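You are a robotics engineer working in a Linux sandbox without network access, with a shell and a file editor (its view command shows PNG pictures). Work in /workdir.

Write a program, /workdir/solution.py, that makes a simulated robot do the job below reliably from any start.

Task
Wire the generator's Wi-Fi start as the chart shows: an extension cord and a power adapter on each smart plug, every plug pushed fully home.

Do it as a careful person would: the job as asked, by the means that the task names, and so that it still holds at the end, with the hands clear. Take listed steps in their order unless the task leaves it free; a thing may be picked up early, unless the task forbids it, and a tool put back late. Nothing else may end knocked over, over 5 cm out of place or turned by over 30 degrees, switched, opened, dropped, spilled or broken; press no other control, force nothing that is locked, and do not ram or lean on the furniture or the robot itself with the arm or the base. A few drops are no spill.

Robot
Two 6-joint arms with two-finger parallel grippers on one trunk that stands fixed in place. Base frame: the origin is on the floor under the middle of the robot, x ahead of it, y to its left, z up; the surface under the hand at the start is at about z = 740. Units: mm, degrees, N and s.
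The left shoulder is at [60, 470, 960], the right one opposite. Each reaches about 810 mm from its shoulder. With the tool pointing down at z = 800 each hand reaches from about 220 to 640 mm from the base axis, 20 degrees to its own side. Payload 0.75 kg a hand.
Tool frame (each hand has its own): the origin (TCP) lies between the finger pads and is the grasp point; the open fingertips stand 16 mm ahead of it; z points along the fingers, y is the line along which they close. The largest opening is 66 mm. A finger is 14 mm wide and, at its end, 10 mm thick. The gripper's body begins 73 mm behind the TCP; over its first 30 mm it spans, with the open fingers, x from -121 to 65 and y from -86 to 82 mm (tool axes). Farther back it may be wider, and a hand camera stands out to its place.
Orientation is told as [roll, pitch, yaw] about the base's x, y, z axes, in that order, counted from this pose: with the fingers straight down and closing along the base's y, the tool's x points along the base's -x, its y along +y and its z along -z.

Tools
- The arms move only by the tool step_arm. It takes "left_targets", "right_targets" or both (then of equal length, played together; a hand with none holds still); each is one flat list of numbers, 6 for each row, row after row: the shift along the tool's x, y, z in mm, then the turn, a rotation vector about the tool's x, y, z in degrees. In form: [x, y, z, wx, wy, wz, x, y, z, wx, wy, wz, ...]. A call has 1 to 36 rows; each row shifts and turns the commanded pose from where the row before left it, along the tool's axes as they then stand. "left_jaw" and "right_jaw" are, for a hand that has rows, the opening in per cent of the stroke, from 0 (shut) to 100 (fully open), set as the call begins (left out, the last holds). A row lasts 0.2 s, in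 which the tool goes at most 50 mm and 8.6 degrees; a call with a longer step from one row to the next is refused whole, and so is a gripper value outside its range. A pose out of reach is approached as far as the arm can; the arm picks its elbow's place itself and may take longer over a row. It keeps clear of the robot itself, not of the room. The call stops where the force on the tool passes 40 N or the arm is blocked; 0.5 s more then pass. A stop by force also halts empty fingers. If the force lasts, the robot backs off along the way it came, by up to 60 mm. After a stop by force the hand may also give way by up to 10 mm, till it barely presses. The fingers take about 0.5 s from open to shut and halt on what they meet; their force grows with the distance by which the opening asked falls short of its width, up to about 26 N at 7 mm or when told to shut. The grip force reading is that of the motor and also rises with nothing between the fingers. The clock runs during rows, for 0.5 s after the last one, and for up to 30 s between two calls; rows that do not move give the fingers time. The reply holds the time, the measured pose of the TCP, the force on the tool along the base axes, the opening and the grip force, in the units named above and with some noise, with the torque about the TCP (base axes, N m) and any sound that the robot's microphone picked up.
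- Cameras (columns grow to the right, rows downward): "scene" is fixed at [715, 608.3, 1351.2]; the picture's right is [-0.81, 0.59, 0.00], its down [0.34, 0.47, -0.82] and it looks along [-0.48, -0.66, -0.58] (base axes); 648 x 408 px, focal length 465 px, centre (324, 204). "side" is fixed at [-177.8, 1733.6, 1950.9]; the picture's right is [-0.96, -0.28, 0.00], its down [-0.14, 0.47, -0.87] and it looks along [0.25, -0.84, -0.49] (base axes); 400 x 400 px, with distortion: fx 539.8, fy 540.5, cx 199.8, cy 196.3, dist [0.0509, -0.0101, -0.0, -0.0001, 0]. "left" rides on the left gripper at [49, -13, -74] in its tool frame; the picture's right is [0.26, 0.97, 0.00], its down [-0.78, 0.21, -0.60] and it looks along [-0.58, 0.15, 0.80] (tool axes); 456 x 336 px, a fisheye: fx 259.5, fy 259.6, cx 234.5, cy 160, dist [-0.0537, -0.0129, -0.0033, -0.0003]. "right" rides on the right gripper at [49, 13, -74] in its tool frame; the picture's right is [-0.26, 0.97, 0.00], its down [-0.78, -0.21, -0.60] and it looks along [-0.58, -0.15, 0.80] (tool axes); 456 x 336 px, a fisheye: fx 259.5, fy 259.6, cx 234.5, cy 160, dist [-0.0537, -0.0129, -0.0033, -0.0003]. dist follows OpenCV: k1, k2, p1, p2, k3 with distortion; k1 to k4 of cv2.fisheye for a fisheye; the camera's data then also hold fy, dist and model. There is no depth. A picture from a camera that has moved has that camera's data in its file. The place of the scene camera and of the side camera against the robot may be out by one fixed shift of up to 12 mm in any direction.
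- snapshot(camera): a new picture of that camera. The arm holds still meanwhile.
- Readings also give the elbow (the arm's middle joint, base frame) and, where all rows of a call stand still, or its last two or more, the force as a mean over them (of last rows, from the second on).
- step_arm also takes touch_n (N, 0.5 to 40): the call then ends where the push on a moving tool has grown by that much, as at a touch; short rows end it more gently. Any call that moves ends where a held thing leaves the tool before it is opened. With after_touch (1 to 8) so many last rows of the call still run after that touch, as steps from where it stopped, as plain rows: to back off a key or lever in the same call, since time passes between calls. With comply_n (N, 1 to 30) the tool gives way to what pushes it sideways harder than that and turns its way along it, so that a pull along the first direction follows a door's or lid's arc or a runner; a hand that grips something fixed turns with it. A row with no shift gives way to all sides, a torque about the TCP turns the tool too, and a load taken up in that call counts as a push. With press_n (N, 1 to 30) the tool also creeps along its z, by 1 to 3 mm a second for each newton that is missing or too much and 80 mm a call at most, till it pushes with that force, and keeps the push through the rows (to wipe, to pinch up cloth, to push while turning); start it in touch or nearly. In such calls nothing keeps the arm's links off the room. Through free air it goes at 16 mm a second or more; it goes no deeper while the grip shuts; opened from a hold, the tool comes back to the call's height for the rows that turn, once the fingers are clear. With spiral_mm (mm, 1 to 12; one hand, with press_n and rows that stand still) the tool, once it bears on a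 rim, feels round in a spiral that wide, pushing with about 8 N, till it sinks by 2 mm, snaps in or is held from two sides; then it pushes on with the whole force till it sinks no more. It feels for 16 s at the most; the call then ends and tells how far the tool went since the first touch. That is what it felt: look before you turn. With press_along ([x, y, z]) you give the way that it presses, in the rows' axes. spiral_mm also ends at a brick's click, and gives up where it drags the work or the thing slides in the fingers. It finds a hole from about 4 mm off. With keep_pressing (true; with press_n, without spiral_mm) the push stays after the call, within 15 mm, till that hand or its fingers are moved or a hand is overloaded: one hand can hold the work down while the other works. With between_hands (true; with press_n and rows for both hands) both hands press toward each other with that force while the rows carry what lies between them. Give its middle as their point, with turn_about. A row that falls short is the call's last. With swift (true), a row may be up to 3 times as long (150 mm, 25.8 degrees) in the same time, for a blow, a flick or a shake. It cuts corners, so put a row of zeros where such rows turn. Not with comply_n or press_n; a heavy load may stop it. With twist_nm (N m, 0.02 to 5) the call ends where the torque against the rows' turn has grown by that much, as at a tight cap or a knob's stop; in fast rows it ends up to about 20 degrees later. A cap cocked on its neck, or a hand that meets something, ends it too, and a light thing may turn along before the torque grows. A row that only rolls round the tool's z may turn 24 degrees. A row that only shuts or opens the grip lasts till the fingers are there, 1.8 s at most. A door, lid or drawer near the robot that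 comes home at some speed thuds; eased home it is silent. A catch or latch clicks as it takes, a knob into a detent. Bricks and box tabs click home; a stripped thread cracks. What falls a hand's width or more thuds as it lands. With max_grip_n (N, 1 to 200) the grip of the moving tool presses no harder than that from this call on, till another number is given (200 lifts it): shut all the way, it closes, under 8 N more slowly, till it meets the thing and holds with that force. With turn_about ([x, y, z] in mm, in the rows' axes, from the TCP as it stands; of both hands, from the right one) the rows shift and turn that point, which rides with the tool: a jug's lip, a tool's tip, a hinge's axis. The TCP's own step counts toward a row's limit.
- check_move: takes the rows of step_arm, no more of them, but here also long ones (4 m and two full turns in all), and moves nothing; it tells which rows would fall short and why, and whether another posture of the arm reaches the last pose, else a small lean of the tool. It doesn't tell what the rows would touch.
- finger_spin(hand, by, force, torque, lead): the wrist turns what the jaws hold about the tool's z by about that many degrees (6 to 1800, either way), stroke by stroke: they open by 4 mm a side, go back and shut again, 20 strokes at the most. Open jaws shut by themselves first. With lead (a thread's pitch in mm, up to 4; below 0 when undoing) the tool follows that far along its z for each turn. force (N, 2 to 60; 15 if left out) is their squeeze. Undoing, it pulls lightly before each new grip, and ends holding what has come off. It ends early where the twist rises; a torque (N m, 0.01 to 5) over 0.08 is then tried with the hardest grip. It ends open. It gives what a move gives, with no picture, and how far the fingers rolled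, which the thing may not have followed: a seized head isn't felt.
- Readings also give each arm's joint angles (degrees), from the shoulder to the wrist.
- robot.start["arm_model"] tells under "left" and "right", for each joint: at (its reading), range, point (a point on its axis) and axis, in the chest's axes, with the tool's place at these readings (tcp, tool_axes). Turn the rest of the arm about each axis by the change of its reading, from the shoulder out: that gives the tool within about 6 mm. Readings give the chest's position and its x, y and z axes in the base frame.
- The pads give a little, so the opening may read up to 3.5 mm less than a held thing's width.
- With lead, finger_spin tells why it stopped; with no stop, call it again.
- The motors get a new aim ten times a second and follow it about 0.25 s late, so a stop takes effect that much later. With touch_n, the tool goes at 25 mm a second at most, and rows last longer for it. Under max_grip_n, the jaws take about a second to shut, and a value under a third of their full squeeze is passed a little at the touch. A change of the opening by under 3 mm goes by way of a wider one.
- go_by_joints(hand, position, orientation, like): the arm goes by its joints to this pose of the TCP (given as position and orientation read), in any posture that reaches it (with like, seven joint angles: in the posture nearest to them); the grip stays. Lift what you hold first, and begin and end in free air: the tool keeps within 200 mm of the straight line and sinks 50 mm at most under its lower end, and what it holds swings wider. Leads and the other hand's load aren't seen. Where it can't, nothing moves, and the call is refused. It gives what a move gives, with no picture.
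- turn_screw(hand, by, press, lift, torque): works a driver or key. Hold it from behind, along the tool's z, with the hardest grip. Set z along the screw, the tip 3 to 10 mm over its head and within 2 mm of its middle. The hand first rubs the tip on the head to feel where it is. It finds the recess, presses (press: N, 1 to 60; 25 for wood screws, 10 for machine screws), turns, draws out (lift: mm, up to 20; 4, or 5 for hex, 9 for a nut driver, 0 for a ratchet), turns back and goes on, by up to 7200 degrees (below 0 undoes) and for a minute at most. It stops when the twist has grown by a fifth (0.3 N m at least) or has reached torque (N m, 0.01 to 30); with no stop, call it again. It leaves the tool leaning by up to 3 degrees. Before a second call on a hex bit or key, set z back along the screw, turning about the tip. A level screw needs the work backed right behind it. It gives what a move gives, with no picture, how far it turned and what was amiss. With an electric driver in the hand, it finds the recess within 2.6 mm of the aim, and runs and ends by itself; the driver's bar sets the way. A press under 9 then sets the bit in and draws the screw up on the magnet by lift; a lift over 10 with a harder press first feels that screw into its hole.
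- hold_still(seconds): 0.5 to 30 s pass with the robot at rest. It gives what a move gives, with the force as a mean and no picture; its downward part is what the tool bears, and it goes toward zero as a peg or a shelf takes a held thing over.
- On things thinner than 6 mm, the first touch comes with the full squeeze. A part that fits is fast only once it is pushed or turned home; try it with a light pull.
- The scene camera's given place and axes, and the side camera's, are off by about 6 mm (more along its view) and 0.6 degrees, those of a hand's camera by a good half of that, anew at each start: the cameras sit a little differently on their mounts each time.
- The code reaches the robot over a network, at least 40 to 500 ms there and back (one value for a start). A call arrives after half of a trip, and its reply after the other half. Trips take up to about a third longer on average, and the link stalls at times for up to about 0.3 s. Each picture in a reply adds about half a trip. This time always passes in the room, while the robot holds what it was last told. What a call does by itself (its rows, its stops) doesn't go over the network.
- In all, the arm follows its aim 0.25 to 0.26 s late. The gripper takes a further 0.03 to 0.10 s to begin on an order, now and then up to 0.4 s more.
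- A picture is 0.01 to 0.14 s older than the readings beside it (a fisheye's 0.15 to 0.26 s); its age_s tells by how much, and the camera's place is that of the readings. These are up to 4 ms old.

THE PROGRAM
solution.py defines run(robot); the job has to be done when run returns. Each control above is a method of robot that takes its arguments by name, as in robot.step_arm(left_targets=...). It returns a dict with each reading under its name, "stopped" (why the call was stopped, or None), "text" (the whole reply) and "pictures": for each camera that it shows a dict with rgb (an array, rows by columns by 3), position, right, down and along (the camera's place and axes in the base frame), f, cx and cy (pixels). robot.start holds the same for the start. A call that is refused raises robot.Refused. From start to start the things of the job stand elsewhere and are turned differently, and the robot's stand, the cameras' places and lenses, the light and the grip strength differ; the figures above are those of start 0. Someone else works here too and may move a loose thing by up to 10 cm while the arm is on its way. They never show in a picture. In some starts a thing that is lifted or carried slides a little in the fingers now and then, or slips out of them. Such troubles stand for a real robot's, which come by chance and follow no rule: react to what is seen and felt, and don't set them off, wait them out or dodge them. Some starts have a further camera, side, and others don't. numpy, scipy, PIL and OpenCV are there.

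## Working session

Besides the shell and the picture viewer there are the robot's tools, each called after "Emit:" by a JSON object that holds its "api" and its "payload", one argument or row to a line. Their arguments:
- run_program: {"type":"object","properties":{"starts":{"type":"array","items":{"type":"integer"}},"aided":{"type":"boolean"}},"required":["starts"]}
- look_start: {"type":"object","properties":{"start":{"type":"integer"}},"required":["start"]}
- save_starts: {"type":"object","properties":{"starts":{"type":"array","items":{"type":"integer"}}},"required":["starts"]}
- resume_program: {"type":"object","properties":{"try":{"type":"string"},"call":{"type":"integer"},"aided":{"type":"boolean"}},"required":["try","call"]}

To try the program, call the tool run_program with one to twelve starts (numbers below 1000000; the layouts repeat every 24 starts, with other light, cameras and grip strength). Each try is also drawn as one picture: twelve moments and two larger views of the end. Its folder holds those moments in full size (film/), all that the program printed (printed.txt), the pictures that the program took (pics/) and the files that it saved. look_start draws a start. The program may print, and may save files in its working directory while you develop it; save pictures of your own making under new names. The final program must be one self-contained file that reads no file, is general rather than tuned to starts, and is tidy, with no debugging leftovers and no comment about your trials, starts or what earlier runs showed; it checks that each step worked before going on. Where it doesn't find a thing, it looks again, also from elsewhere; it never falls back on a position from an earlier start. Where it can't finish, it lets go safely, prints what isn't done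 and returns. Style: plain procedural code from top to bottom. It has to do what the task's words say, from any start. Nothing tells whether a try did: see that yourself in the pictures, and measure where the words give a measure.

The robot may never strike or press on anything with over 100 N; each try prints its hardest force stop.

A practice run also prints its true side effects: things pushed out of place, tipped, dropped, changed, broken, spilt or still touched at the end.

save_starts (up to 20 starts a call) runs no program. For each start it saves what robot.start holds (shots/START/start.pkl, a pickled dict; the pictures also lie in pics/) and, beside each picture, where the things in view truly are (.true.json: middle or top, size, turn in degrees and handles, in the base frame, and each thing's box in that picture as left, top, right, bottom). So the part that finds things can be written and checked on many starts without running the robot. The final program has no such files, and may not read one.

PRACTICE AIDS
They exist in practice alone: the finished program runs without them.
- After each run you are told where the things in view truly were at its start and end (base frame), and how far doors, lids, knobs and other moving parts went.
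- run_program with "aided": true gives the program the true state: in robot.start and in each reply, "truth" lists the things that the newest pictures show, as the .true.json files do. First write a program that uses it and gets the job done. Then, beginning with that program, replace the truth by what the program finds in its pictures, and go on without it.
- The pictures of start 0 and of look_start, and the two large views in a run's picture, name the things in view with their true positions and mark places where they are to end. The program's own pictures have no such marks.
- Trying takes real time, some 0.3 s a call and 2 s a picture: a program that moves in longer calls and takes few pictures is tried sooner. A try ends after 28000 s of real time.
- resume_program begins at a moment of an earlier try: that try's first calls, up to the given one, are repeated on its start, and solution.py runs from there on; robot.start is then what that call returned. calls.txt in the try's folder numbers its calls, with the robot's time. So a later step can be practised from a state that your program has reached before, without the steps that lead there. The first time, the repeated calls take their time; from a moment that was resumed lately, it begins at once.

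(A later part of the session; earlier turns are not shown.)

```bash
cd /workdir && cat src/a_geom.py src/b_shapes.py src/e_arms.py src/f_room.py
```

```text
from collections import namedtuple
from contextlib import suppress
from functools import cache
from itertools import permutations, product

import cv2
import numpy as np
from scipy.optimize import least_squares
from scipy.spatial import ConvexHull, KDTree
from scipy.spatial.transform import Rotation


# ---------------------------------------------------------------- poses

def turn(vector):
    """Rotation matrix of a rotation vector in degrees."""
    return cv2.Rodrigues(np.radians(np.array(vector, float)))[0]


def angles(R):
    """Rotation vector in degrees of a rotation matrix."""
    return Rotation.from_matrix(R[:3, :3]).as_rotvec(degrees=True)


def pose(position=(0, 0, 0), rotation=(0, 0, 0)):
    """4 x 4 pose from a position and a rotation matrix or vector."""
    T = np.eye(4)
    T[:3, :3] = rotation if np.ndim(rotation) == 2 else turn(rotation)
    T[:3, 3] = position
    return T


def inverse(T):
    return pose(-T[:3, :3].T @ T[:3, 3], T[:3, :3].T)


def carry(T, points):
    return np.asarray(points, float) @ T[:3, :3].T + T[:3, 3]


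def step(six):
    """The pose of a small shift and turn, and below its reverse."""
    return pose(six[:3], six[3:])


def offset(T):
    return np.r_[T[:3, 3], angles(T)]


def length(v):
    return float(np.linalg.norm(v))


def wrap(degrees):
    return (degrees + 180) % 360 - 180


def heading(T):
    return np.degrees(np.arctan2(T[1, 0], T[0, 0]))



# ---------------------------------------------------------------- the things, in mm
# A shape is a set of convex solids and flat marks, with spots that show (1) or lack (-1) a material when it lies flat.
# A connector's x axis points the way it is pushed in (a socket's: the way it faces) from the middle of its
# mating face. A box's z axis points out of its sockets.

def corners(wide, high, radius):
    """Outline of a rectangle with rounded corners, from its half sizes."""
    arc = np.radians(np.linspace(0, 90, 5))
    return np.array([(sx * (wide - radius) + radius * np.cos(a), sy * (high - radius) + radius * np.sin(a))
                     for k, (sx, sy) in enumerate([(1, 1), (-1, 1), (-1, -1), (1, -1)]) for a in arc + k * np.pi / 2])


def loft(*sections):
    """A solid through cross sections (x, half width, half height, corner radius)."""
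    return np.array([(x, y, z) for x, *size in sections for y, z in corners(*size)])


def block(low, high, radius):
    """A box with rounded edges."""
    middle, half = np.add(low, high) / 2, np.subtract(high, low) / 2
    return middle + loft(*[(way * (half[0] - radius + radius * np.sin(a)), half[1] - cut, half[2] - cut, radius - cut)
                           for way in (-1, 1) for a in np.radians([0, 30, 60, 85])
                           for cut in [radius * (1 - np.cos(a))]])


def rod(*sections):
    return loft(*[(x, radius, radius, radius - .01) for x, radius in sections])


def patch(x0, x1, y0, y1, z):
    return np.array([(x0, y0, z), (x1, y0, z), (x1, y1, z), (x0, y1, z)], float)


def plate(y, *size):
    return np.c_[corners(*size) + (0, y), np.zeros(20)]


def spots(material, sign, xs, ys, z):
    return [((x, y, z), material, sign) for x in xs for y in ys]


def slots(x, way):
    return [(np.array([(x, y - 1.3, -3.9), (x, y + 1.3, -3.9), (x, y + 1.3, 3.9), (x, y - 1.3, 3.9)])[::way], 'hole')
            for y in (-6.35, 6.35)]


BLADES = [(patch(0, 15.2, y - .8, y + .8, 3.15), 'white') for y in (-6.35, 6.35)]
SOCKET_GAP = 31.1


def cord_end(mix, prongs):
    body = loft((0, 12.2, 9.65, 4.3), (-1.1, 13.3, 10.75, 5.4), (-19.7, 13.25, 10.15, 4.8), (-31.1, 9.7, 8.1, 5.45))
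    tail = loft((-31.1, 9.85, 8.7, 5.45), (-51.4, 6, 6, 5.99))
    return {'solids': [(body, mix), (tail, mix), (rod((-50, 4), (-60, 5)), None)] + (BLADES if prongs else []),
            'marks': [] if prongs else slots(0, 1), 'rest': 10.5,
            'spots': spots(mix, 1, (-4, -11, -18, -25), (-7, 0, 7), 3) + spots(mix, 1, (-32, -39, -46), (0,), 3)
            + spots(mix, -1, (-4, -18), (-20, 20), 3) + spots(mix, -1, (-44, -56), (-14, 14), 3)
            + spots(mix, -1, (8,), (-9, 0, 9), 3)}


def smart_plug(mix):
    body = np.vstack([block((-37.1, -25.8, -15.5), (0, 19.8, 15.85), 2.85),
                      block((-37.1, -23.8, -13.9), (0, 35.95, 9.8), 2.85)])
    return {'solids': [(body, 'white')] + BLADES,
            'marks': [(patch(-34, -3.25, -19.45, 10.2, 15.95), mix)] + slots(-37.1, -1), 'rest': 15.5,
            'spots': spots(mix, 1, (-30, -25, -12, -7), (-15, -5, 6), 15)
            + spots('white', 1, (-30, -18, -7), (15, 22, 29), 15) + spots('bench', 1, (-52, 14), (-18, 22), 0)
            + spots('bench', 1, (-18,), (-38, 48), 0)}


def adapter():
    return {'solids': [(block((-35.9, -27.7, -15), (0, 27.7, 15), 2.4), 'black'),
                       (rod((-35.9, 3.5), (-47, 2.5)), None)] + BLADES, 'marks': [], 'rest': 15.,
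            'spots': spots('black', 1, (-32, -18, -4), (-24, -10, 10, 24), 3) + spots('black', 1, (-42, -47), (0,), 3)
            + spots('black', -1, (-47, 11), (-20, 20), 3) + spots('black', -1, (-28, -8), (-39, 39), 3)
            + spots('black', -1, (8, 13), (0,), 3)}


def barrel():
    body = loft((0, 5.5, 5.5, 2), (-.85, 6.3, 6.3, 2.8), (-25, 6.3, 6.3, 2.8), (-25.85, 5.5, 5.5, 2))
    return {'solids': [(body, 'black'), (rod((-25.85, 3.7), (-37, 2)), 'black'),
                       (rod((0, 1.4), (7.3, 1.4), (8.5, .4)), 'white'), (rod((-36, 1.6), (-43, 2)), None)],
            'marks': [], 'rest': 6.4,
            'spots': spots('black', 1, (-3, -9, -16, -22), (-3, 3), 2) + spots('black', 1, (-29, -34), (0,), 2)
            + spots('black', -1, (-4, -14, -24), (-12, 12), 2) + spots('black', -1, (-36,), (-9, 9), 2)
            + spots('black', -1, (6, 11), (0,), 2)}


def labels(x):
    """START lies toward a box's -y, STOP toward its +y."""
    return [(patch(x, x + 16.85, y - 21.95, y + 21.95, .1), mix)
            for y, mix in ((-SOCKET_GAP, 'green'), (SOCKET_GAP, 'red'))]


def label_spots(x):
    return (spots('green', 1, (x + 2.5, x + 14.5), (-49, -37, -25, -13), 0)
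            + spots('red', 1, (x + 2.5, x + 14.5), (13, 25, 37, 49), 0) + spots('bench', -1, (-15, 20), (-54, 0, 54), 0))


def outlet():
    marks = labels(-40.45)
    for y in (-SOCKET_GAP, SOCKET_GAP):
        marks += [(patch(-3.9, 3.9, y + side - 1.35, y + side + 1.35, 0), 'hole') for side in (-6.35, 6.35)]
        marks += [(plate(y, 16.05, 18.55, 11.65), 'bright')]
    return {'solids': [(block((-44.75, -61.85, -38.2), (28.8, 61.85, .1), 1.1), 'white')], 'marks': marks,
            'rest': 38.2, 'spots': label_spots(-40.45)}


def relay():
    holes = [(plate(y, 3.07, 3.07, 3.06), 'hole') for y in (-SOCKET_GAP, SOCKET_GAP)]
    return {'solids': [(block((-47.5, -62.25, -37.45), (26.95, 62.25, 0), 4.85), 'white')],
            'marks': labels(-39.45) + holes, 'rest': 37.45, 'spots': label_spots(-39.45)}


def chart():
    """The easel, from the middle of its lower front edge."""
    across = range(-195, 196, 30)
    return {'solids': [(np.array([(x, y, z) for x, z in ((0, 0), (153, 265), (193, 0)) for y in (-210., 210)]), None)],
            'marks': [], 'rest': 0.,
            'spots': spots('card', 1, (4,), across, 7) + spots('card', -1, (-7,), across, 0)
            + [spot for z in (7, 40, 80) for spot in spots('card', 1, (.58 * z,), (-203, -190, 190, 203), z)
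               + spots('card', -1, (.58 * z,), (-230, -217, 217, 230), z)]}


def fingers(opening):
    """The two fingers in the tool's axes. Only their tips are matched; the rest just hides things."""
    tip = [(-1.87, .1, 17.02), (8.17, .1, 17.02), (7.62, 2.09, 18.13)]
    waist = [(16, 18.3, -22), (-6.5, 11.35, -22), (-15.7, 3.85, -22), (11.85, 4.9, -22)]
    base = [(-26.3, 6.75, -52), (14, 7.75, -45), (19.7, 26, -40), (-10, 20, -52)]
    root = [(x, y, z) for x, z in ((24, -40), (31, -52), (25, -75), (-20, -75), (-22, -52)) for y in (7, 32)]
    return {'solids': [(np.add(points, (0, opening / 2, 0)) * (1, side, 1), mix) for side in (1, -1)
                       for points, mix in ((tip + waist, 'black'), (waist + base, None), (root, None))], 'marks': []}


SHAPES = {'green socket': cord_end('moss', False), 'green plug': cord_end('moss', True),
          'orange socket': cord_end('orange', False), 'orange plug': cord_end('orange', True),
          'green smart plug': smart_plug('green'), 'red smart plug': smart_plug('red'),
          'adapter': adapter(), 'barrel': barrel(), 'outlet': outlet(), 'relay': relay(), 'chart': chart()}


# ---------------------------------------------------------------- the arms
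# Joint angles and tool poses are the true ones: the readings plus the bias that the cameras reveal.

SIDE = {'left': 1., 'right': -1.}
OTHER = {'left': 'right', 'right': 'left'}
LINKS = [(2, (0, 0, 0)), (1, (60, 0, 300)), (1, (0, 0, 0)), (0, (300, 0, 0)), (1, (0, 0, 0)), (0, (200, 0, 0))]
WRIST_TO_TOOL = np.array([[0., 0, 1], [0, 1, 0], [-1, 0, 0]])
LOWEST = np.array([-170, -100, -85, -170, 8, -170.])
HIGHEST = np.array([170, 68, 85, 170, 120, 170.])
STIFFNESS = np.array([150, 300, 300, 60, 130, 12.5])  # N m a radian
FRICTION = np.array([.16, 1., .35, .1, .17, .1])  # degrees by which a joint trails its aim
SAG = np.array([.05, -.7, .2, 0, -.1, 0])
USUAL_LEAD = np.array([SAG - FRICTION, SAG + FRICTION])  # of the aim over the joint, turning either way
LEAD_SPREAD = np.array([.5, .8, .8, 1.5, .8, 1.2])
STROKE = 66.2
ROBOT = {}
ARMS = {}
HEARD = set()


class Trouble(Exception):
    """A step went wrong and has to be tried again."""


def attempt_to(action, *arguments):
    try:
        action(*arguments)
    except Trouble as trouble:
        print(f'Trouble: {trouble}.')
        return False
    return True


def frames(hand, joints):
    """The frame of each joint and, last, of the tool."""
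    result = [pose((60, 470 * SIDE[hand], 960))]
    for (axis, link), angle in zip(LINKS, joints):
        R = turn(np.eye(3)[axis] * angle)
        result.append(result[-1] @ pose(R @ link, R))
    return result[:-1] + [result[-1] @ pose(rotation=WRIST_TO_TOOL)]


def forward(hand, joints):
    return frames(hand, joints)[-1]


def solve(hand, T):
    """Joint angles for a tool pose. One out of reach gets a stretched elbow, beyond its range."""
    wrist = T[:3, 3] - 200 * T[:3, 2] - (60, 470 * SIDE[hand], 960)
    upper, bend, span = np.hypot(60, 300), np.arctan2(60, 300), length(wrist)
    shoulder = np.arccos(min((upper ** 2 + span ** 2 - 300 ** 2) / (2 * upper * span), 1))
    elbow = np.arccos(max((upper ** 2 + 300 ** 2 - span ** 2) / (2 * upper * 300), -1))
    rise = np.arctan2(wrist[2], length(wrist[:2]))
    q = np.degrees([np.arctan2(wrist[1], wrist[0]), np.pi / 2 - rise - shoulder - bend, np.pi / 2 - elbow + bend])
    R = (turn((0, 0, q[0])) @ turn((0, q[1] + q[2], 0))).T @ T[:3, :3] @ WRIST_TO_TOOL.T
    return np.r_[q, np.degrees([np.arctan2(R[1, 0], -R[2, 0]), np.arccos(np.clip(R[0, 0], -1, 1)),
                                np.arctan2(R[0, 1], R[0, 2])])]


def solve_near(hand, T, joints):
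    """The same for a pose close to a posture. Rather than swing right round, the wrist stays at its limit."""
    q = solve(hand, T)
    q[[3, 5]] = np.clip(joints + wrap(q - joints), -174, 174)[[3, 5]]
    return q


def slack(joints):
    """Degrees left to the nearest limit. A nearly stretched elbow counts as one."""
    return min((joints - LOWEST).min(), (HIGHEST - joints).min(), (joints[2] + 72) / 2.5)


def twist(hand, T):
    """How far the wrist is wound up at a tool pose, in degrees."""
    return solve(hand, T)[[3, 5]].sum() * SIDE[hand]


def jacobian(hand, joints, point):
    """Shift (mm a radian) and turn of a point that rides with the tool, for each joint, in base axes."""
    chain = frames(hand, joints)
    axes = np.array([T[:3, axis] for T, (axis, _) in zip(chain, LINKS)])
    return np.c_[np.cross(axes, point - np.array([T[:3, 3] for T in chain[:-1]])), axes].T


def leaning(position, direction, tilt):
    """A tool pose with the fingers leaning toward a direction. A positive tilt puts the camera on top."""
    return pose(position, turn((0, 0, direction + 180)) @ turn((0, tilt, 0)) @ np.diag([-1., 1, -1]))


def raised(T, height):
    return pose((0, 0, height)) @ T


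def read_joints(hand):
    reply = ROBOT['reply']
    R = Rotation.from_euler('xyz', reply[hand + '_orientation'], degrees=True).as_matrix()
    return solve(hand, pose(reply[hand + '_position'], R @ np.diag([-1., 1, -1])))


def joints_now(hand):
    return read_joints(hand) + ARMS[hand]['bias']


def tool_now(hand):
    return forward(hand, joints_now(hand))


def opening_now(hand):
    return ROBOT['reply'][hand + '_opening']


def force_now(hand):
    return np.array(ROBOT['reply'][hand + '_force'])


def aim_for(hand, joints, way=0):
    """The aim that leaves the joints at these angles when each comes from the given way (-1 to 1)."""
    low, high = ARMS[hand]['lead']
    return joints - ARMS[hand]['bias'] + (low + high) / 2 + (high - low) / 2 * way


def divide(hand, waypoints, pace):
    """Joint angles along the waypoints in steps of at most pace mm, and a turn to match."""
    path = []
    for a, b in zip(waypoints, waypoints[1:]):
        poses = [forward(hand, a + (b - a) * t) for t in np.linspace(0, 1, 9)]
        steps = np.array([offset(inverse(p) @ q) for p, q in zip(poses, poses[1:])]) * 8
        count = int(max(np.linalg.norm(steps[:, :3], axis=1).max() / pace, abs(b - a).max() / 12,
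                        np.linalg.norm(steps[:, 3:], axis=1).max() / min(7, pace / 2))) + 1
        path += [a + (b - a) * (k + 1) / count for k in range(count)]
    return path


def listen(reply):
    """A plug snaps as it goes home, and pops as it is pulled out."""
    HEARD.update(sound for sound in ('snap', 'pop') if sound in str(reply.get('heard')))
    return reply


def drive(aims, pace=35, rest=2, **options):
    """Takes one or both arms through lists of aims."""
    paths = {hand: divide(hand, [ARMS[hand]['aim']] + list(aims[hand]), pace) for hand in aims}
    count = max(map(len, paths.values())) + rest
    for first in range(0, count, 36):
        parts = {hand: (path + path[-1:] * count)[first:min(first + 36, count)] for hand, path in paths.items()}
        for hand, part in parts.items():
            poses = [forward(hand, q) for q in [ARMS[hand]['aim']] + part]
            options[hand + '_targets'] = [float(v) for a, b in zip(poses, poses[1:]) for v in offset(inverse(a) @ b)]
        try:
            reply = ROBOT['reply'] = listen(ROBOT['robot'].step_arm(**options))
        except ROBOT['robot'].Refused as refusal:
            raise Trouble(f'a move was refused ({refusal})')
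        failure = reply['stopped'] or 'out of reach' in reply['text'] and 'the arm fell short'
        for hand, part in parts.items():
            ARMS[hand]['aim'] = read_joints(hand) if failure else part[-1]
        if failure:
            raise Trouble(failure)


def jaw(hand, opening):
    return {hand + '_jaw': float(np.clip(100 * opening / STROKE, 0, 100))}


def grip(hand, opening):
    drive({hand: [ARMS[hand]['aim']]}, rest=4, **jaw(hand, opening))


def learn_lead(hand, way, gain):
    """Notes how far the joints that have just turned the given way trail their aims.
    What friction cannot explain is put down to the aim itself, which is known only by adding up the steps."""
    arm = ARMS[hand]
    miss = np.clip(arm['aim'] - aim_for(hand, joints_now(hand), way), -1, 1)
    lead = arm['lead'] + gain * miss * np.where([way < 0, way > 0], 1, .5)
    arm['lead'] = np.clip(lead, USUAL_LEAD - LEAD_SPREAD, USUAL_LEAD + LEAD_SPREAD)
    arm['aim'] = arm['aim'] - np.where(way < 0, *(lead - arm['lead']))


def follow(hand, waypoints, pace=35, **options):
    """Goes through lists of joint angles in free air."""
    changes = np.diff([joints_now(hand)] + list(waypoints), axis=0)
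    drive({hand: [aim_for(hand, q, np.clip(change / .05, -1, 1)) for q, change in zip(waypoints, changes)]},
          pace, **options)


def line(hand, start, end):
    """Joint angles along a straight line between two tool poses."""
    change = offset(inverse(start) @ end)
    count = int(length(change[:3]) / 20 + length(change[3:]) / 10) + 1
    path = [solve(hand, start)]
    for k in range(count):
        path.append(solve_near(hand, start @ step(change * (k + 1) / count), path[-1]))
    return path[1:]


def go_straight(hand, T, pace=15, **options):
    follow(hand, line(hand, tool_now(hand), T), pace, **options)


def run_up(hand, T, direction, attempt):
    """Comes to a pose with every joint turning the way it will go on along a direction, so friction is repeatable."""
    q = solve_near(hand, T, joints_now(hand))
    rate = solve_near(hand, pose(direction) @ T, q) - q
    way = np.where(rate < 0, -1., 1.)
    back = way * np.maximum(8 * abs(rate), (.3, 1.2, .6, .8, .5, .8))
    approach = [aim_for(hand, q - back * share, way) for share in (1, .75, .5, .33, .2, .08, 0)]
    drive({hand: [aim_for(hand, q - back, -way)] * 2 + approach}, pace=12)
    learn_lead(hand, way, max(.9 / (1 + .6 * attempt), .3))


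def onward(hand, T):
    """The aims that continue a run-up to a pose."""
    return [ARMS[hand]['aim'] + q - joints_now(hand) for q in line(hand, tool_now(hand), T)]


def give(hand, point, force):
    """How far the joints' aims must lead to push with a force (N) at a point."""
    return np.degrees(jacobian(hand, joints_now(hand), point)[:3].T @ force / 1000 / STIFFNESS)


def relax(hands):
    """Lets the arms stay where they are without pushing."""
    drive({hand: [aim_for(hand, joints_now(hand))] for hand in hands}, pace=4)


# ---------------------------------------------------------------- what is where, and keeping clear of it

PLACES = {}  # each thing's pose
SEATS = {}  # for what is plugged in: its host, and its pose in the host's axes
LOOSE = set()  # what is in its socket, but perhaps not home
RELEASES = {}  # for a plug in a box: the tool's pose and its grasp as it let go
CORDS = {}  # for each colour, the cells of the grid where its cord was last seen
EDGES = {}  # of the bench
SNAGS = []  # where a fingertip came down on something unseen
FUMBLES = []  # holds that failed to move a thing
TRIED = []  # ways in which things were rearranged
LAID = []  # things that were moved, and where to
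CORD_GRID = np.dstack([GRID, np.full(GRID.shape[:2], BENCH + 3.5)])
PLATFORM = (-200, -600, BENCH), (185, 600, 840)
FIXTURES = {'outlet': 'left', 'relay': 'right'}  # the boxes, and the hand that serves each
TABS = (-22, -86, -40), (4, 86, -32)  # by which a box is screwed down
TRAIL = (-170, -3, -8), (-50, 3, -2)  # where a cord runs behind its end
BEND = 280  # how far behind its ends a cord bends back
LEAD_REACH, CORD_REACH = 500, 380  # how far an adapter's lead and an extension cord reach without strain


def kind_of(name):
    return name if name in SHAPES else name.split()[-1]


def family(name):
    """'cord', 'smart plug', 'adapter', 'barrel' or the name of a fixture."""
    kind = kind_of(name)
    return 'smart plug' if 'smart' in kind else 'cord' if ' ' in kind else kind


def members(name):
    """A thing and what is plugged into it, each with its pose in the thing's axes."""
    return [(name, np.eye(4))] + [(other, T) for other, (host, T) in SEATS.items() if host == name]


def cord_ends(name):
    return [(other, T) for other, T in members(name) if family(other) == 'cord']


def note_place(name, T):
    for other, inside in members(name):
        PLACES[other] = T @ inside


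def tethered(name, T):
    """Whether a thing can lie at T without straining a lead or cord that is plugged in at its other end."""
    ties = [(inside, other.replace(near, far), reach) for other, inside in members(name)
            for near, far, reach in (('adapter', 'barrel', LEAD_REACH), ('socket', 'plug', CORD_REACH)) if near in other]
    return all(length(carry(T @ inside, (-47, 0, 0)) - PLACES[end][:3, 3]) < reach
               for inside, end, reach in ties if end in SEATS)


def overhang(name, T):
    """How far the bend of a thing's cord sticks out over the bench's edge when the thing lies at T."""
    bends = [carry(T @ inside, (-BEND, 0, 0)) for _, inside in cord_ends(name)]
    return max([0] + [max(EDGES['near'] - x, y - EDGES['left']) for x, y, _ in bends])


def shape_of(name):
    """A thing's shape with what is plugged into it."""
    shape = SHAPES[kind_of(name)]
    if len(members(name)) == 1:
        return shape
    solids = [(carry(T, solid), mix) for other, T in members(name)
              for solid, mix in SHAPES[kind_of(other)]['solids'] if len(solid) > 4 or other == name]
    hosts = members(name) if family(name) == 'smart plug' else members(name)[:1]
    return {**shape, 'solids': solids,
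            'spots': [(tuple(carry(T, point).round(1)), material, sign) for other, T in hosts
                      for point, material, sign in SHAPES[kind_of(other)]['spots'] if sign > 0 and material != 'bench']}


def brick(low, high, count=(2, 2, 2)):
    return np.stack(np.meshgrid(*map(np.linspace, low, high, count)), -1).reshape(-1, 3)


@cache
def bounds(kind):
    """The corners of a simple solid around a kind of thing."""
    solids = [solid for solid, mix in SHAPES[kind]['solids'] if mix]
    return brick(np.vstack(solids).min(0), np.vstack(solids).max(0)) if solids else SHAPES[kind]['solids'][0][0]


def walls(points):
    """Twelve planes that bound a solid with up to eight corners."""
    return np.resize(ConvexHull(points).equations, (12, 4))


HAND_BLOCKS = [(np.eye(4), (-26, -86, -104), (26, 86, -73), (4, 14, 3)),
               (np.eye(4), (-33, -33, -235), (33, 33, -104), (3, 3, 7)),
               (pose((-88, 0, -114), (0, 27, 0)), (-30, -31, -29), (30, 31, 29), (7, 7, 6)),
               (pose((54, 0, -79)), (-24, -25, -12), (14, 25, 12), (4, 5, 3))]


def finger_points(opening):
    return np.array([(x * (7 + (16 - z) / 3), side * (opening / 2 + y * (10 - min(z, 0) * .42)), z)
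                     for z in range(16, -62, -6) for x in np.linspace(-1, 1, 7) for y in (0, .5, 1) for side in (-1, 1)
                     if y == 1 or abs(x) == 1])


@cache
def hand_points(opening):
    """Points all over the hand and between its fingertips, in the tool's axes."""
    between = brick((-5, -opening / 2, 4), (5, opening / 2, 10), (2, 7, 2))
    return np.vstack([finger_points(opening), between] + [carry(T, brick(*block)) for T, *block in HAND_BLOCKS])


def load_points(name):
    """Points all over a thing and what is plugged into it, in its own axes."""
    return np.vstack([carry(T, brick(bounds(kind_of(other))[0], bounds(kind_of(other))[-1], (5, 4, 3)))
                      for other, T in members(name)])


def laden_points(hand):
    """Points all over a hand and what it holds, in the tool's axes."""
    arm = ARMS[hand]
    points = hand_points(round(opening_now(hand)))
    return np.vstack([points, carry(arm['grasp'], load_points(arm['holds']))]) if arm['holds'] else points


def cord_points(skipped):
    """Points on the cords as last seen, but not on the straight piece behind a skipped end."""
    result = list(SNAGS)
    for colour, cells in CORDS.items():
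        points = CORD_GRID[cells]
        for end in {colour + ' plug', colour + ' socket'} & set(skipped):
            x, y, _ = carry(inverse(pose(PLACES[end][:3, 3], (0, 0, heading(PLACES[end])))), points).T
            points = points[(abs(y) > 7) | (x > 0) | (x < TRAIL[0][0])]
        result.extend(points)
    return np.reshape(result, (-1, 3))


def obstacles(without=(), hands=(), shrink=0):
    """The things that lie about, except the named ones, and the given hands, as bounding planes; the cords as points.
    Loose things may be shrunk, to let the fingers nudge them aside."""
    skipped = [other for name in [*without, *(arm['holds'] for arm in ARMS.values())] if name
               for other, _ in members(name)]
    room = [walls(carry(T, bounds(kind_of(name)))) + (0, 0, 0, shrink * (' ' in name and name not in SEATS))
            for name, T in PLACES.items() if name not in skipped]
    room += [walls(brick(*PLATFORM))] + [walls(carry(PLACES[box], brick(*TABS))) for box in FIXTURES if box in PLACES]
    for hand in hands:
        fingers_and_load = laden_points(hand)[laden_points(hand)[:, 2] > -65]
        blocks = [carry(T, brick(low, high)) for T, low, high, _ in HAND_BLOCKS]
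        room += [walls(carry(tool_now(hand), points))
                 for points in blocks + [brick(fingers_and_load.min(0), fingers_and_load.max(0))]]
    return np.array(room), KDTree(cord_points(skipped) - (0, 0, shrink / 2))


def outside(points, solids):
    """The least distance from the points to solids given by their planes; below zero inside one."""
    return (solids.reshape(-1, 4) @ np.c_[points, np.ones(len(points))].T).reshape(len(solids), 12, -1).max(1).min()


def clearance(points, room):
    solids, cords = room
    to_cords = cords.query(points[points[:, 2] < BENCH + 35], distance_upper_bound=32)[0]
    return to_cords.min(initial=outside(points, solids))


def ease(hand, poses, points, room, floor=3):
    """How freely a hand takes all these poses: 1 with room to spare, below 0 not at all."""
    joints = [solve(hand, T) for T in poses]
    result = min(1, min(map(slack, joints)) / 12, 3 - np.ptp(joints, axis=0).max() / 20)
    floor = np.where(points[:, 2] < -65, max(floor, 2), floor)
    for T in poses:
        if result > 0:
            placed = carry(T, points)
            result = min(result, (clearance(placed, room) - 2) / 10, ((placed[:, 2] - floor).min() - BENCH) * 10)
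    return result


def travel(hand, goal, pace=35, **options):
    """Goes to a tool pose up, over and down, as low as keeps clear of everything."""
    room, points, start = obstacles(hands=[OTHER[hand]]), laden_points(hand), tool_now(hand)
    routes = []
    for rise in (0, 30, 60, 100, 150):
        top = min(start[2, 3], goal[2, 3]) + rise
        first, last = (raised(T, max(0, top - T[2, 3])) for T in (start, goal))
        over = [solve(hand, first), solve(hand, last)]
        path = divide(hand, over, 20)
        gaps = [min(clearance(placed, room), placed[:, 2].min() - BENCH)
                for placed in (carry(forward(hand, q), points) for q in path)]
        if rise == 0 or min(map(slack, over)) > -8:
            routes.append((min(min(gaps), 22) - rise / 25,
                           line(hand, start, first)[:int(top - start[2, 3] > 1) * 99] + over[1:]
                           + line(hand, last, goal)[:int(top - goal[2, 3] > 1) * 99]))
    follow(hand, max(routes, key=lambda route: route[0])[1], pace, **options)
```

```bash
cd /workdir && cat src/g_look.py src/i_insert.py src/j_run.py
```

```text
# ---------------------------------------------------------------- looking

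ALIKE = [('green smart plug',), ('red smart plug',), ('green socket', 'green plug'), ('orange socket', 'orange plug'),
         ('START adapter', 'STOP adapter'), ('START barrel', 'STOP barrel')]
CORD_PLUGS = ('green plug', 'orange plug')
MOUNTS = {'left': pose((48.55, -12.87, -73.9), (-31.147, -23.986, 72.427)),
          'right': pose((48.55, 12.87, -73.9), (-25.684, -33.359, 100.793))}
BIAS_SPREAD = np.array([.7, .7, .7, 2, 2, 2])


def find_mount(hand, picture):
    """Where the camera truly sits on the hand, from the fingertips in its picture."""
    view, shape, given = develop(picture), fingers(STROKE), inverse(MOUNTS[hand])
    fits = [fit(view, shape, T, (4, 4, 4, .3, .3, .3), prior=given)
            for T in [given] + search(view, shape, [given], 25)]
    return inverse(max(fits, key=lambda found: found['match'])['T'])


def place_camera(view):
    arm = ARMS[view['hand']]
    view['tool'] = forward(view['hand'], view['joints'] + arm['bias'])
    view['camera'] = view['tool'] @ arm['mount']
    view['maps'] = {}


def look(hand, picture=None):
    """A view from a hand's camera, with what the two hands hide in it."""
    view = develop(picture or listen(ROBOT['robot'].snapshot(camera=hand))['pictures'][hand])
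    view.update(hand=hand, joints=read_joints(hand))
    place_camera(view)
    other = inverse(view['camera']) @ tool_now(OTHER[hand])
    body = {'solids': [(carry(T, brick(low, high)), None) for T, low, high, _ in HAND_BLOCKS]}
    view['covering'] = (covers(fingers(opening_now(hand)), inverse(ARMS[hand]['mount']))
                        + covers(fingers(opening_now(OTHER[hand])), other) + covers(body, other))
    pixels = np.dstack(np.indices(view['blank'].shape)[::-1])
    view['masked'] = view['blank'] | hidden(rays(view, pixels), view['covering'], .015)
    return view


def look_at(hand, point, direction, distance):
    """Takes a view of a point from as steeply above as the arm can, leaning about the given way."""
    room, points = obstacles(hands=[OTHER[hand]]), hand_points(STROKE)
    for swing, tilt in sorted(product((0, 25, -25, 50, -50, 90, -90), (25, 10, -5, -20)),
                              key=lambda choice: abs(choice[0]) / 40 - choice[1] / 15):
        T = leaning((0, 0, 0), direction + swing, tilt)
        T = pose(point - carry(T @ MOUNTS[hand], np.multiply((0, -.17, .985), distance))) @ T
        if ease(hand, [T, raised(T, -25)], points, room) > .7:
            travel(hand, T, **jaw(hand, STROKE))
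            return look(hand)
    return None


def park(hand):
    T = leaning((330, 330 * SIDE[hand], 930), -90 * SIDE[hand], 35)
    if length(offset(inverse(T) @ tool_now(hand))) > 25:
        travel(hand, T, **jaw(hand, STROKE))


def sightings(views, name):
    """Everything that the views show of this thing's kind."""
    shape = shape_of(name)
    if family(name) == 'cord':
        shape = SHAPES[name.replace('plug', 'socket')]
    expected = [PLACES[other] for names in ALIKE if name in names for other in names if other in PLACES]
    return [found for view in views for found in detect(view, shape, family(name) == 'cord', expected)
            if family(name) != 'cord' or not mated(found)]


def plausible(name, found, within):
    """Whether a sighting lies at about the right height, and not on the chart."""
    shape = SHAPES[kind_of(name)]
    centre = middle(shape, seen_pose(found))
    height = seen_pose(found)[2, 3] - BENCH - shape['rest']
    if name in FIXTURES:
        return abs(height) < within and centre[1] * SIDE[FIXTURES[name]] > 80
    on_chart = centre[0] > 650
    if 'chart' in PLACES:
        x, y, _ = carry(inverse(PLACES['chart']), centre)
        on_chart = x > 5 and abs(y) < 225
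    return -within < height < within + 30 and not on_chart


def assign(names, seen, least):
    """Gives the best distinct sightings to the loose ones among things that look alike; returns those it placed."""
    shape = SHAPES[kind_of(names[0])]
    held = [arm['holds'] for arm in ARMS.values()]
    loose = [name for name in names if name not in SEATS and name not in held]
    taken = [middle(shape, PLACES[name]) for name in names if name not in loose]
    chosen = []
    for found in sorted(seen, key=lambda found: -found['quality']):
        centre = middle(shape, seen_pose(found))
        if (found['quality'] > least and plausible(names[0], found, 10) and len(chosen) < len(loose)
                and all(length(centre - other) > 20 for other in taken)):
            taken.append(centre)
            chosen.append(found)

    def cost(name, found):
        way = min(length(seen_pose(found)[:3, 3] - PLACES[name][:3, 3]), 150) if name in PLACES else 0
        return way + (100 * prong_match(found) * (1 if 'socket' in name else -1) if family(name) == 'cord' else 0)

    order = min(permutations(loose, len(chosen)), key=lambda order: sum(map(cost, order, chosen)))
    pairs = [(name, found) for name, found in zip(order, chosen) if family(name) != 'cord' or cost(name, found) < 135]
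    for name, found in pairs:
        note_place(name, grounded(shape, found))
    return [name for name, _ in pairs]


def calibrate_arms(marks):
    """Finds the joints' biases under which all sightings of each flat thing agree and lie level on the bench."""
    names = sorted({name for name, _ in marks})
    starts = {name: seen_pose(found) for name, found in sorted(marks, key=lambda mark: mark[1]['quality'])}
    views = {id(found['view']): found['view'] for _, found in marks}
    noise = np.diag([1, 1, 2, .5, .5, .5])
    weights = [np.linalg.cholesky(np.linalg.inv(np.linalg.inv(found['H'] + 1e-4 * np.eye(6)) + noise)).T
               for _, found in marks]

    def misses(values):
        biases = dict(zip(SIDE, values[:12].reshape(2, 6)))
        cameras = {key: forward(view['hand'], view['joints'] + biases[view['hand']]) @ ARMS[view['hand']]['mount']
                   for key, view in views.items()}
        lying = {name: pose((x, y, BENCH + SHAPES[kind_of(name)]['rest']), (0, 0, yaw))
                 for name, (x, y, yaw) in zip(names, values[12:].reshape(-1, 3))}
        return np.concatenate([values[:12] / np.tile(BIAS_SPREAD, 2)] + [
            weight @ offset(inverse(cameras[id(found['view'])] @ found['T']) @ lying[name])
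            for weight, (name, found) in zip(weights, marks)])

    values = np.concatenate([ARMS[hand]['bias'] for hand in SIDE]
                            + [(*starts[name][:2, 3], heading(starts[name])) for name in names])
    for loss in ('soft_l1', 'cauchy'):
        values = least_squares(misses, values, loss=loss, max_nfev=15).x
    for hand, bias in zip(SIDE, values[:12].reshape(2, 6)):
        ARMS[hand]['bias'] = bias


def find_chart(views):
    yaws = np.arange(-40, 41, 2)
    scores = sum(tally(view, SHAPES['chart'], yaws) for view in views)
    k, i, j = np.unravel_index(np.argmax(scores), scores.shape)
    PLACES['chart'] = pose((*GRID[i, j], BENCH), (0, 0, yaws[k]))


def find_bench(views):
    votes = sum(plan_view(view, 'bench', 0) for view in views)
    EDGES.update(near=GRID[np.argmin(np.cumsum(votes.sum(1))), 0, 0], left=GRID[0, np.argmax(np.cumsum(votes.sum(0))), 1])


def note_cords(view):
    """Renews the map of each cord that lies still, wherever the view shows the bench from steeply above."""
    sight = CORD_GRID - view['camera'][:3, 3]
    steep = np.linalg.norm(sight, axis=-1) < -1.8 * sight[..., 2]
    held = [end for arm in ARMS.values() if arm['holds'] for end, _ in cord_ends(arm['holds'])]
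    for colour, material in (('green', 'moss'), ('orange', 'orange')):
        if not any(colour in end for end in held):
            shown = plan_view(view, material, 3.5) * steep
            things = [cover for name, T in PLACES.items() if family(name) != 'cord' or colour in name
                      for cover in covers(SHAPES[kind_of(name)], inverse(view['camera']) @ T)]
            cord = shown > 0
            cord[cord] = ~hidden(carry(inverse(view['camera']), CORD_GRID[cord]), things, .015)
            _, pieces, sizes, _ = cv2.connectedComponentsWithStats(np.uint8(cord))
            CORDS[colour] = np.where(shown, cord & (sizes[pieces, cv2.CC_STAT_AREA] > 10), CORDS.get(colour, False))


def interpret(views, seen):
    """Calibrates the arms on what the survey saw and places everything; tells whether all was found."""
    PLACES.clear()
    marks = [(name, found) for name in ('outlet', 'relay', 'green smart plug', 'red smart plug')
             for view in views for found in sorted(seen[name], key=lambda found: -found['quality'])
             if found['view'] is view and found['quality'] > .5 and plausible(name, found, 25)]
    for _ in range(2):
        calibrate_arms(list({(name, id(found['view'])): (name, found) for name, found in marks[::-1]}.values()))
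        for view in views:
            place_camera(view)
        PLACES.clear()
        find_chart(views)
        marks = []
        for names in ALIKE + [(name,) for name in FIXTURES]:
            marks += [(name, found) for name in assign(names, seen[names[0]], .55) if family(name) != 'cord'
                      for found in sorted(seen[names[0]], key=lambda found: -found['quality'])
                      if found['quality'] > .5 and length(offset(inverse(PLACES[name]) @ seen_pose(found))) < 20]
    return len(PLACES) == 13


def pair_leads():
    """Each adapter lies side by side with its own barrel plug; the nearer pair is taken for START."""
    adapters = sorted((PLACES['START adapter'], PLACES['STOP adapter']), key=lambda T: T[0, 3])
    barrels = min(permutations((PLACES['START barrel'], PLACES['STOP barrel'])), key=lambda order: sum(
        np.sqrt(length(offset(inverse(a) @ b) - (0, -64, -9, 0, 0, 0))) for a, b in zip(adapters, order)))
    for label, adapter_pose, barrel_pose in zip(('START', 'STOP'), adapters, barrels):
        PLACES[label + ' adapter'], PLACES[label + ' barrel'] = adapter_pose, barrel_pose


def survey(views):
    """Looks over the bench with both hands, again from other sides while anything is missing."""
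    spots_to_see = {'left': [(380, 140, -90), (550, 200, 180), (480, 0, -100), (400, 60, 190)],
                    'right': [(360, -220, 90), (550, -290, 180), (520, -160, 100), (480, -20, 100)]}
    seen = {name: sightings(views, name) for name in [names[0] for names in ALIKE] + list(FIXTURES)}
    for swing, distance in ((0, 270), (-35, 220), (30, 300)):
        for hand in SIDE:
            for x, y, direction in spots_to_see[hand]:
                view = look_at(hand, np.array((x, y, BENCH + 20)), direction + swing * SIDE[hand], distance)
                if view:
                    views.append(view)
                    for name in seen:
                        seen[name] += sightings([view], name)
                    view['maps'].clear()
            park(hand)
        if interpret(views, seen):
            pair_leads()
            find_bench(views)
            for box in FIXTURES:
                PLACES[box] = pose((*PLACES[box][:2, 3], BENCH + SHAPES[box]['rest']), (0, 0, heading(PLACES[box])))
            for view in views:
                note_cords(view)
            return True
    return False


def glance(hand, name, point, swing=0, distance=200):
    """Looks at a point and notes all that lies there; tells whether the named thing was among it."""
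    view = look_at(hand, point, (swing - 90) * SIDE[hand], distance)
    if not view:
        return False
    placed = [other for names in ALIKE if any(other not in SEATS for other in names)
              for other in assign(names, sightings([view], names[0]), .58 if name in names else .66)]
    note_cords(view)
    return name in placed


def find(hand, name):
    """Looks for a thing where it was last seen, then round about."""
    last = middle(SHAPES[kind_of(name)], PLACES[name])
    near = [((0, 0), 0, 200), ((0, 0), -50, 270), ((-60, 70), 0, 250), ((-60, -70), 0, 250), ((70, 0), -90, 250)]
    trips = [(hand, last + (*shift, 0), swing, distance) for shift, swing, distance in near]
    trips += [(looker, np.array((x, y * SIDE[looker], BENCH)), 0, 280) for looker in (hand, OTHER[hand])
              if not ARMS[looker]['holds'] for x in (320, 450, 580) for y in (0, 170, 340)]
    for looker, point, swing, distance in trips:
        if looker != hand:
            park(hand)
        seen = glance(looker, name, point, swing, distance)
        if looker != hand:
            park(looker)
        if seen:
            return
    raise Trouble(f'the {name} is nowhere to be seen')


def begin(robot):
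    ROBOT.update(robot=robot, reply=robot.start)
    for record in (PLACES, SEATS, LOOSE, RELEASES, CORDS, HEARD):
        record.clear()
    for hand in SIDE:
        ARMS[hand] = {'aim': read_joints(hand), 'bias': np.zeros(6), 'holds': None, 'grasp': None, 'lead': USUAL_LEAD,
                      'mount': find_mount(hand, robot.start['pictures'][hand])}
    return [look(hand, robot.start['pictures'][hand]) for hand in SIDE]


# ---------------------------------------------------------------- plugging in
# A seat is the held thing's pose in its host's axes once it is home. The host is a box, or is held by the other hand.
# The link is the host's pose as the cameras measured it, in the axes of the hand that holds it or else of the base.

def holders(host):
    return [hand for hand in SIDE if ARMS[hand]['holds'] == host]


def anchor(host):
    return next((tool_now(hand) for hand in holders(host)), np.eye(4))


def prong_length(hand):
    return max(solid[:, 0].max() for solid, _ in SHAPES[kind_of(ARMS[hand]['holds'])]['solids'])


def prong_tips(hand, home):
    """How deep the prongs are in, and how far off the middle."""
    return carry(inverse(home) @ held_pose(hand), (prong_length(hand), 0, 0))


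def backed_off(hand, home, gap):
    """The tool's pose with the held thing this far short of home."""
    return home @ pose((-gap, 0, 0)) @ inverse(ARMS[hand]['grasp'])


def measure(hand, host, link, unsure=False):
    """Looks at the held thing and its host together; renews the grasps and returns the link."""
    hands = [hand] + holders(host)
    views = [look(looker) for looker in hands]
    shapes = [held_shape(hand, host), shape_of(host)]
    if host in FIXTURES:
        bare = max(carry(inverse(link), held_pose(hand)[:3, 3])[2], .5)
        shapes[0]['solids'] = [(np.minimum(solid, (bare, 99, 99)), mix) for solid, mix in shapes[0]['solids']]
    priors = ([inverse(held_pose(hand)) @ anchor(host) @ link]
              + [inverse(ARMS[looker]['mount']) @ ARMS[looker]['grasp'] for looker in hands])
    starts = [pose((shift, 0, 0)) @ priors[0] for shift in ((0, -4, 4) if unsure else (0,))]
    if unsure and host in FIXTURES:
        found = refine(views[0], shapes[1], link, 28, (4, 4, 4, 2, 2, 2), covering=covers(shapes[0], priors[1]))
        starts = [inverse(priors[1]) @ found['T']]
    spreads = [(4, 3, 3, 1.5, 1.5, 1.5)] + [(1, 1, .3, .3, .3, .3) if host in FIXTURES else (1, 1, 1, 2, 2, 2)] * len(hands)
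    poses, matches = max((fit_pair(views, shapes, [start] + priors[1:], priors, spreads) for start in starts),
                         key=lambda result: sum(result[1][1::2]))
    for looker, T in zip(hands, poses[1:]):
        ARMS[looker]['grasp'] = ARMS[looker]['mount'] @ T
    link = inverse(anchor(host)) @ held_pose(hand) @ poses[0]
    astray = any(length(link[:3, 3] - ARMS[holder]['grasp'][:3, 3]) > 10 for holder in holders(host))
    if astray or min(matches[::2]) < .3 or max(matches[1::2]) < .35:
        raise Trouble(f'the {ARMS[hand]["holds"]} is not seen at the {host}')
    return link


def enter(hand, host, seat, link):
    """Lines the prongs up before their holes and slips them in with little force.
    Prongs that miss skid over the face, so the next try starts from the other side of the holes."""
    spots_to_try = [(0, 0), (0, 0), (0, 0), (0, .9), (0, -.9), (.7, .3), (-.7, .3), (0, 1.8), (0, -1.8),
                    (.7, -.7), (-.7, -.7), (0, 2.7), (0, -2.7)]
    skids, aside = [], np.array((0, .9 * (host in FIXTURES)))
    for attempt in range(45):
        home = anchor(host) @ link @ seat @ pose((0, *aside))
        run_up(hand, backed_off(hand, home, prong_length(hand) + (1.8 if attempt else 3.5)), home[:3, 0], attempt)
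        link = measure(hand, host, link)
        home = anchor(host) @ link @ seat
        depth, *start = prong_tips(hand, home)
        if length(start - aside) > 1 or length(angles(inverse(home) @ held_pose(hand))) > 3:
            continue
        for way, force in ((2 - depth, 5), (2, 0)):
            aims = onward(hand, pose(home[:3, 0] * way) @ tool_now(hand))
            drive({hand: aims + [aims[-1] + give(hand, home[:3, 3], force * home[:3, 0])]}, pace=1.5)
            link = measure(hand, host, link)
            depth, *end = prong_tips(hand, anchor(host) @ link @ seat)
            if depth > 1.9:
                return link
            if depth < .6:
                break
        go_straight(hand, pose(-4 * home[:3, 0]) @ tool_now(hand), pace=4)
        skids.append(np.subtract(end, start))
        if len(skids) == len(spots_to_try):
            break
        aside = np.clip(spots_to_try[len(skids)] - np.mean(skids, axis=0) * (.5, .9)[len(skids) % 2], -3.5, 3.5)
    raise Trouble(f'the {ARMS[hand]["holds"]} does not enter the {host}')


def push(hand, host, seat, link, most):
    """Pushes along the prongs, harder step by step, until they snap home."""
    braced = {holder: joints_now(holder) for holder in holders(host)}
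    for force in (6, *range(12, most + 1, 3)):
        home = anchor(host) @ link @ seat
        way, point = home[:3, 0], home[:3, 3]
        gap = prong_length(hand) - prong_tips(hand, home)[0]
        if 'snap' in HEARD or gap < -4 or max(length(force_now(either)) for either in SIDE) > 33:
            break
        goal = backed_off(hand, home, gap - 1)
        q = solve(hand, goal)
        aims = {holder: [aim_for(holder, joints) + give(holder, point, -force * way)]
                for holder, joints in braced.items()}
        aims[hand] = [aim_for(hand, q, np.clip((solve(hand, pose(way) @ goal) - q) / .03, -1, 1))
                      + give(hand, point, force * way)]
        drive(aims, pace=2.5)


def push_home(hand, host, seat, link):
    """Pushes until the held thing is heard or seen to be home, easing off and lining it up anew in between."""
    name = ARMS[hand]['holds']
    LOOSE.add(name)
    gaps = []
    for most in (30, 42, 48, 48):
        attempt_to(push, hand, host, seat, link, most)
        attempt_to(relax, [hand] + holders(host))
        if 'snap' not in HEARD:
            with suppress(Trouble):
                link = measure(hand, host, link)
                gaps.append(prong_length(hand) - prong_tips(hand, anchor(host) @ link @ seat)[0])
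        if 'snap' in HEARD or len(gaps) > 2 and max(gaps[-2:]) < 1.3:
            LOOSE.discard(name)
            return


def insert(hand, host, seat):
    """From just before its host, puts the held thing in."""
    for holder in [hand] + holders(host):
        check_grasp(holder, host)
    link = next((ARMS[holder]['grasp'] for holder in holders(host)), PLACES[host])
    go_straight(hand, backed_off(hand, anchor(host) @ link @ seat, prong_length(hand) + 9))
    HEARD.discard('snap')
    push_home(hand, host, seat, enter(hand, host, seat, measure(hand, host, link, True)))


def box_seat(hand, box, label):
    """Of the ways in which the held thing fits a box's socket, the one that the hand takes most freely."""
    room, points = obstacles(), hand_points(round(opening_now(hand)) + 12)
    rolls = range(0, 360, 15 if box == 'relay' else 180)
    seats = [pose((0, SOCKET_GAP * (1 if label == 'STOP' else -1), 0), turn((0, 0, roll)) @ turn((0, 90, 0)))
             for roll in rolls]

    def freedom(seat):
        poses = [backed_off(hand, PLACES[box] @ seat, gap) for gap in (9, 45)]
        return ease(hand, poses, points, room) + min(slack(solve(hand, T)) for T in poses) / 100

    seat = max(seats, key=freedom)
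    if freedom(seat) < 0:
        raise Trouble(f'the hand cannot reach {label} on the {box}')
    return seat


def leave_in_box(hand, box, seat):
    arm = ARMS[hand]
    SEATS[arm['holds']] = box, seat
    RELEASES[arm['holds']] = tool_now(hand), {key: arm[key] for key in ('holds', 'grasp', 'hold')}
    note_place(box, PLACES[box])
    let_go(hand)


def uncover(hand, name):
    """A cord that is in the outlet may have dragged its smart plug up to this plug or across its cord.
    Lays that smart plug farther back."""
    for smart in [host for socket, (host, _) in SEATS.items()
                  if 'socket' in socket and socket.replace('socket', 'plug') in SEATS]:
        find(hand, smart)
        find(hand, name)
        x, y, _ = PLACES[name][:3, 3]
        if PLACES[smart][0, 3] < x + 65 and y < PLACES['outlet'][1, 3]:
            fetch(SIDE, smart, lambda T: T[0, 3] > min(x + 90, 520) and abs(heading(T) - 90) < 35, 8, hand)


def plug_into_box(name, box, label):
    hand = FIXTURES[box]
    park(OTHER[hand])
    if name in CORD_PLUGS and not attempt_to(uncover, hand, name):
        recover()
    pick(hand, name)
    seat = box_seat(hand, box, label)
    travel(hand, backed_off(hand, PLACES[box] @ seat, 40), pace=25)
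    insert(hand, box, seat)
    leave_in_box(hand, box, seat)


def check_plug(name):
    """Takes hold of a plug in a box again, and pushes it home if it has come up. If it is gone, so is its seat."""
    (box, seat), (T, holding) = SEATS[name], RELEASES[name]
    hand = FIXTURES[box]
    park(OTHER[hand])
    travel(hand, T @ pose((0, 0, -45)), **jaw(hand, holding['hold'].width + 16))
    go_straight(hand, T, pace=8)
    grip(hand, 0)
    del SEATS[name]
    if opening_now(hand) < holding['hold'].width * .6:
        raise Trouble(f'the {name} has come out of the {box}')
    ARMS[hand].update(holding)
    HEARD.discard('snap')
    link, depth = held_pose(hand) @ inverse(seat), 0
    with suppress(Trouble):
        check_grasp(hand, box)
        link = measure(hand, box, PLACES[box], True)
        depth = prong_tips(hand, link @ seat)[0]
    if name in LOOSE or depth < prong_length(hand) - 1:
        push_home(hand, box, seat, link)
    if name in LOOSE:
        raise Trouble(f'the {name} does not go home')
    leave_in_box(hand, box, seat)


def meeting(host, seat):
    """The seat, or its upside down twin, and the tools' poses for joining what the hands hold.
    They meet low and close to where the host lay, so that a cord keeps its shape."""
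    def tools(place, roll, seat):
        T = place @ pose(rotation=(roll, 0, 0))
        return {'left': T @ inverse(ARMS['left']['grasp'] @ seat), 'right': T @ inverse(ARMS['right']['grasp'])}

    roll, seat = min(product(range(0, 360, 45), (seat, seat @ pose(rotation=(180, 0, 0)))),
                     key=lambda choice: max(T[2, 2] for T in tools(np.eye(4), *choice).values()))
    room, points = obstacles(), {hand: laden_points(hand) for hand in SIDE}
    near = PLACES[host] @ seat @ pose((-35, 0, 0))
    shifts = range(-180, 181, 30)
    places = sorted(product(shifts, shifts, (0, 20, 40, 70, 100), range(54, 127, 12)),
                    key=lambda place: length((place[0], place[1], 2 * place[2], 2.5 * (place[3] - heading(near)))))
    for least in (.7, .1):
        for x, y, z, yaw in places:
            poses = tools(pose((near[0, 3] + x, near[1, 3] + y, BENCH + 50 + z), (0, 0, yaw)), roll, seat)
            away = pose(turn((0, 0, yaw)) @ (-40, 0, 0)) @ poses['right']
            if (tethered(ARMS['right']['holds'], poses['right'] @ ARMS['right']['grasp'])
                    and all(twist(hand, T) < CORDED_TWIST for hand, T in poses.items())
                    and ease('right', [poses['right'], away], points['right'], room, 10) > least
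                    and ease('left', [poses['left']], points['left'], room, 10) > least):
                return seat, poses['left'], away
    raise Trouble('the hands have no room to meet')


def stand_by(other):
    """Lifts the right hand just clear of where the left has to go. Farther back it would run over its lead."""
    x, y, _ = tool_now('right')[:3, 3]
    edge = carry(other, hand_points(STROKE))[:, 1].min()
    travel('right', leaning((np.clip(x, 330, 500), min(y, edge - 90), BENCH + 80), 90, 35), pace=25)


def join(host, facing, name, seat):
    """Plugs a thing, with the right hand, into a host in the left, and lays both down by the smart plug."""
    park('right')
    grasp = within_reach('left', host, facing)
    park('left')
    pick('right', name)
    stand_by(grasp_pose(host, PLACES[host], grasp))
    pick('left', host, facing)
    seat, left, right = meeting(host, seat)
    travel('left', left, pace=25)
    relax(['left'])
    travel('right', right, pace=25)
    insert('right', host, seat)
    if family(host) == 'smart plug':
        keeper, SEATS[name] = 'left', (host, seat)
    else:
        keeper, SEATS[host] = 'right', (name, inverse(seat))
    let_go(OTHER[keeper])
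    if keeper == 'right':
        plug = host.replace('socket', 'plug')
        glance('left', plug, PLACES[plug][:3, 3], distance=230)
    park(OTHER[keeper])
    lay_down(keeper)


# ---------------------------------------------------------------- the job

def free_hand(hand):
    """Draws a hand back, lays down what it still holds and takes it clear."""
    if ARMS[hand]['holds'] in set(PLACES) - set(SEATS) and opening_now(hand) > 6:
        go_straight(hand, pose(-25 * held_pose(hand)[:3, 0]) @ tool_now(hand))
        lay_down(hand)
    elif ARMS[hand]['holds'] or tool_now(hand)[2, 3] < BENCH + 80:
        let_go(hand)
    park(hand)


def recover():
    attempt_to(relax, SIDE)
    for hand in ('right', 'left'):
        if not any(attempt_to(free_hand, hand) for _ in range(3)):
            attempt_to(let_go, hand)


def check_plugs():
    """Goes over the loose plugs in the boxes; over all of them if one was heard to come out."""
    doubtful = [name for name in RELEASES if name in SEATS and (name in LOOSE or 'pop' in HEARD)]
    HEARD.discard('pop')
    for name in doubtful:
        if not attempt_to(check_plug, name):
            recover()


def run(robot):
    if not survey(begin(robot)):
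        print('Nothing is wired: not all parts were found.')
        return
    jobs = {f'{label} barrel': (plug_into_box, f'{label} barrel', 'relay', label) for label in ('START', 'STOP')}
    chains = [('START', 'green', 'green smart plug'), ('STOP', 'orange', 'red smart plug')]
    for label, colour, smart in chains:
        jobs[f'{label} adapter'] = (join, smart, 180, f'{label} adapter', pose((-37.1, 0, 0)))
        jobs[f'{colour} socket'] = (join, f'{colour} socket', 0, smart, pose(rotation=(0, 0, 180)))
    for label, colour, _ in chains[::-1]:
        jobs[f'{colour} plug'] = (plug_into_box, f'{colour} plug', 'outlet', label)
    for in_order in (True, True, False, False):
        for number, (name, (job, *arguments)) in enumerate(jobs.items()):
            if in_order and name in CORD_PLUGS and not set(list(jobs)[:number]) <= set(SEATS):
                break
            for setbacks in (SNAGS, FUMBLES, TRIED, LAID):
                setbacks.clear()
            for _ in range(3):
                if name not in SEATS and not attempt_to(job, *arguments):
                    recover()
        check_plugs()
    recover()
    missing = [name for name in jobs if name not in SEATS or (LOOSE & {name, SEATS[name][0]})]
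    print('Not plugged in: ' + ', '.join(missing) + '.' if missing else 'Everything is plugged in.')
```

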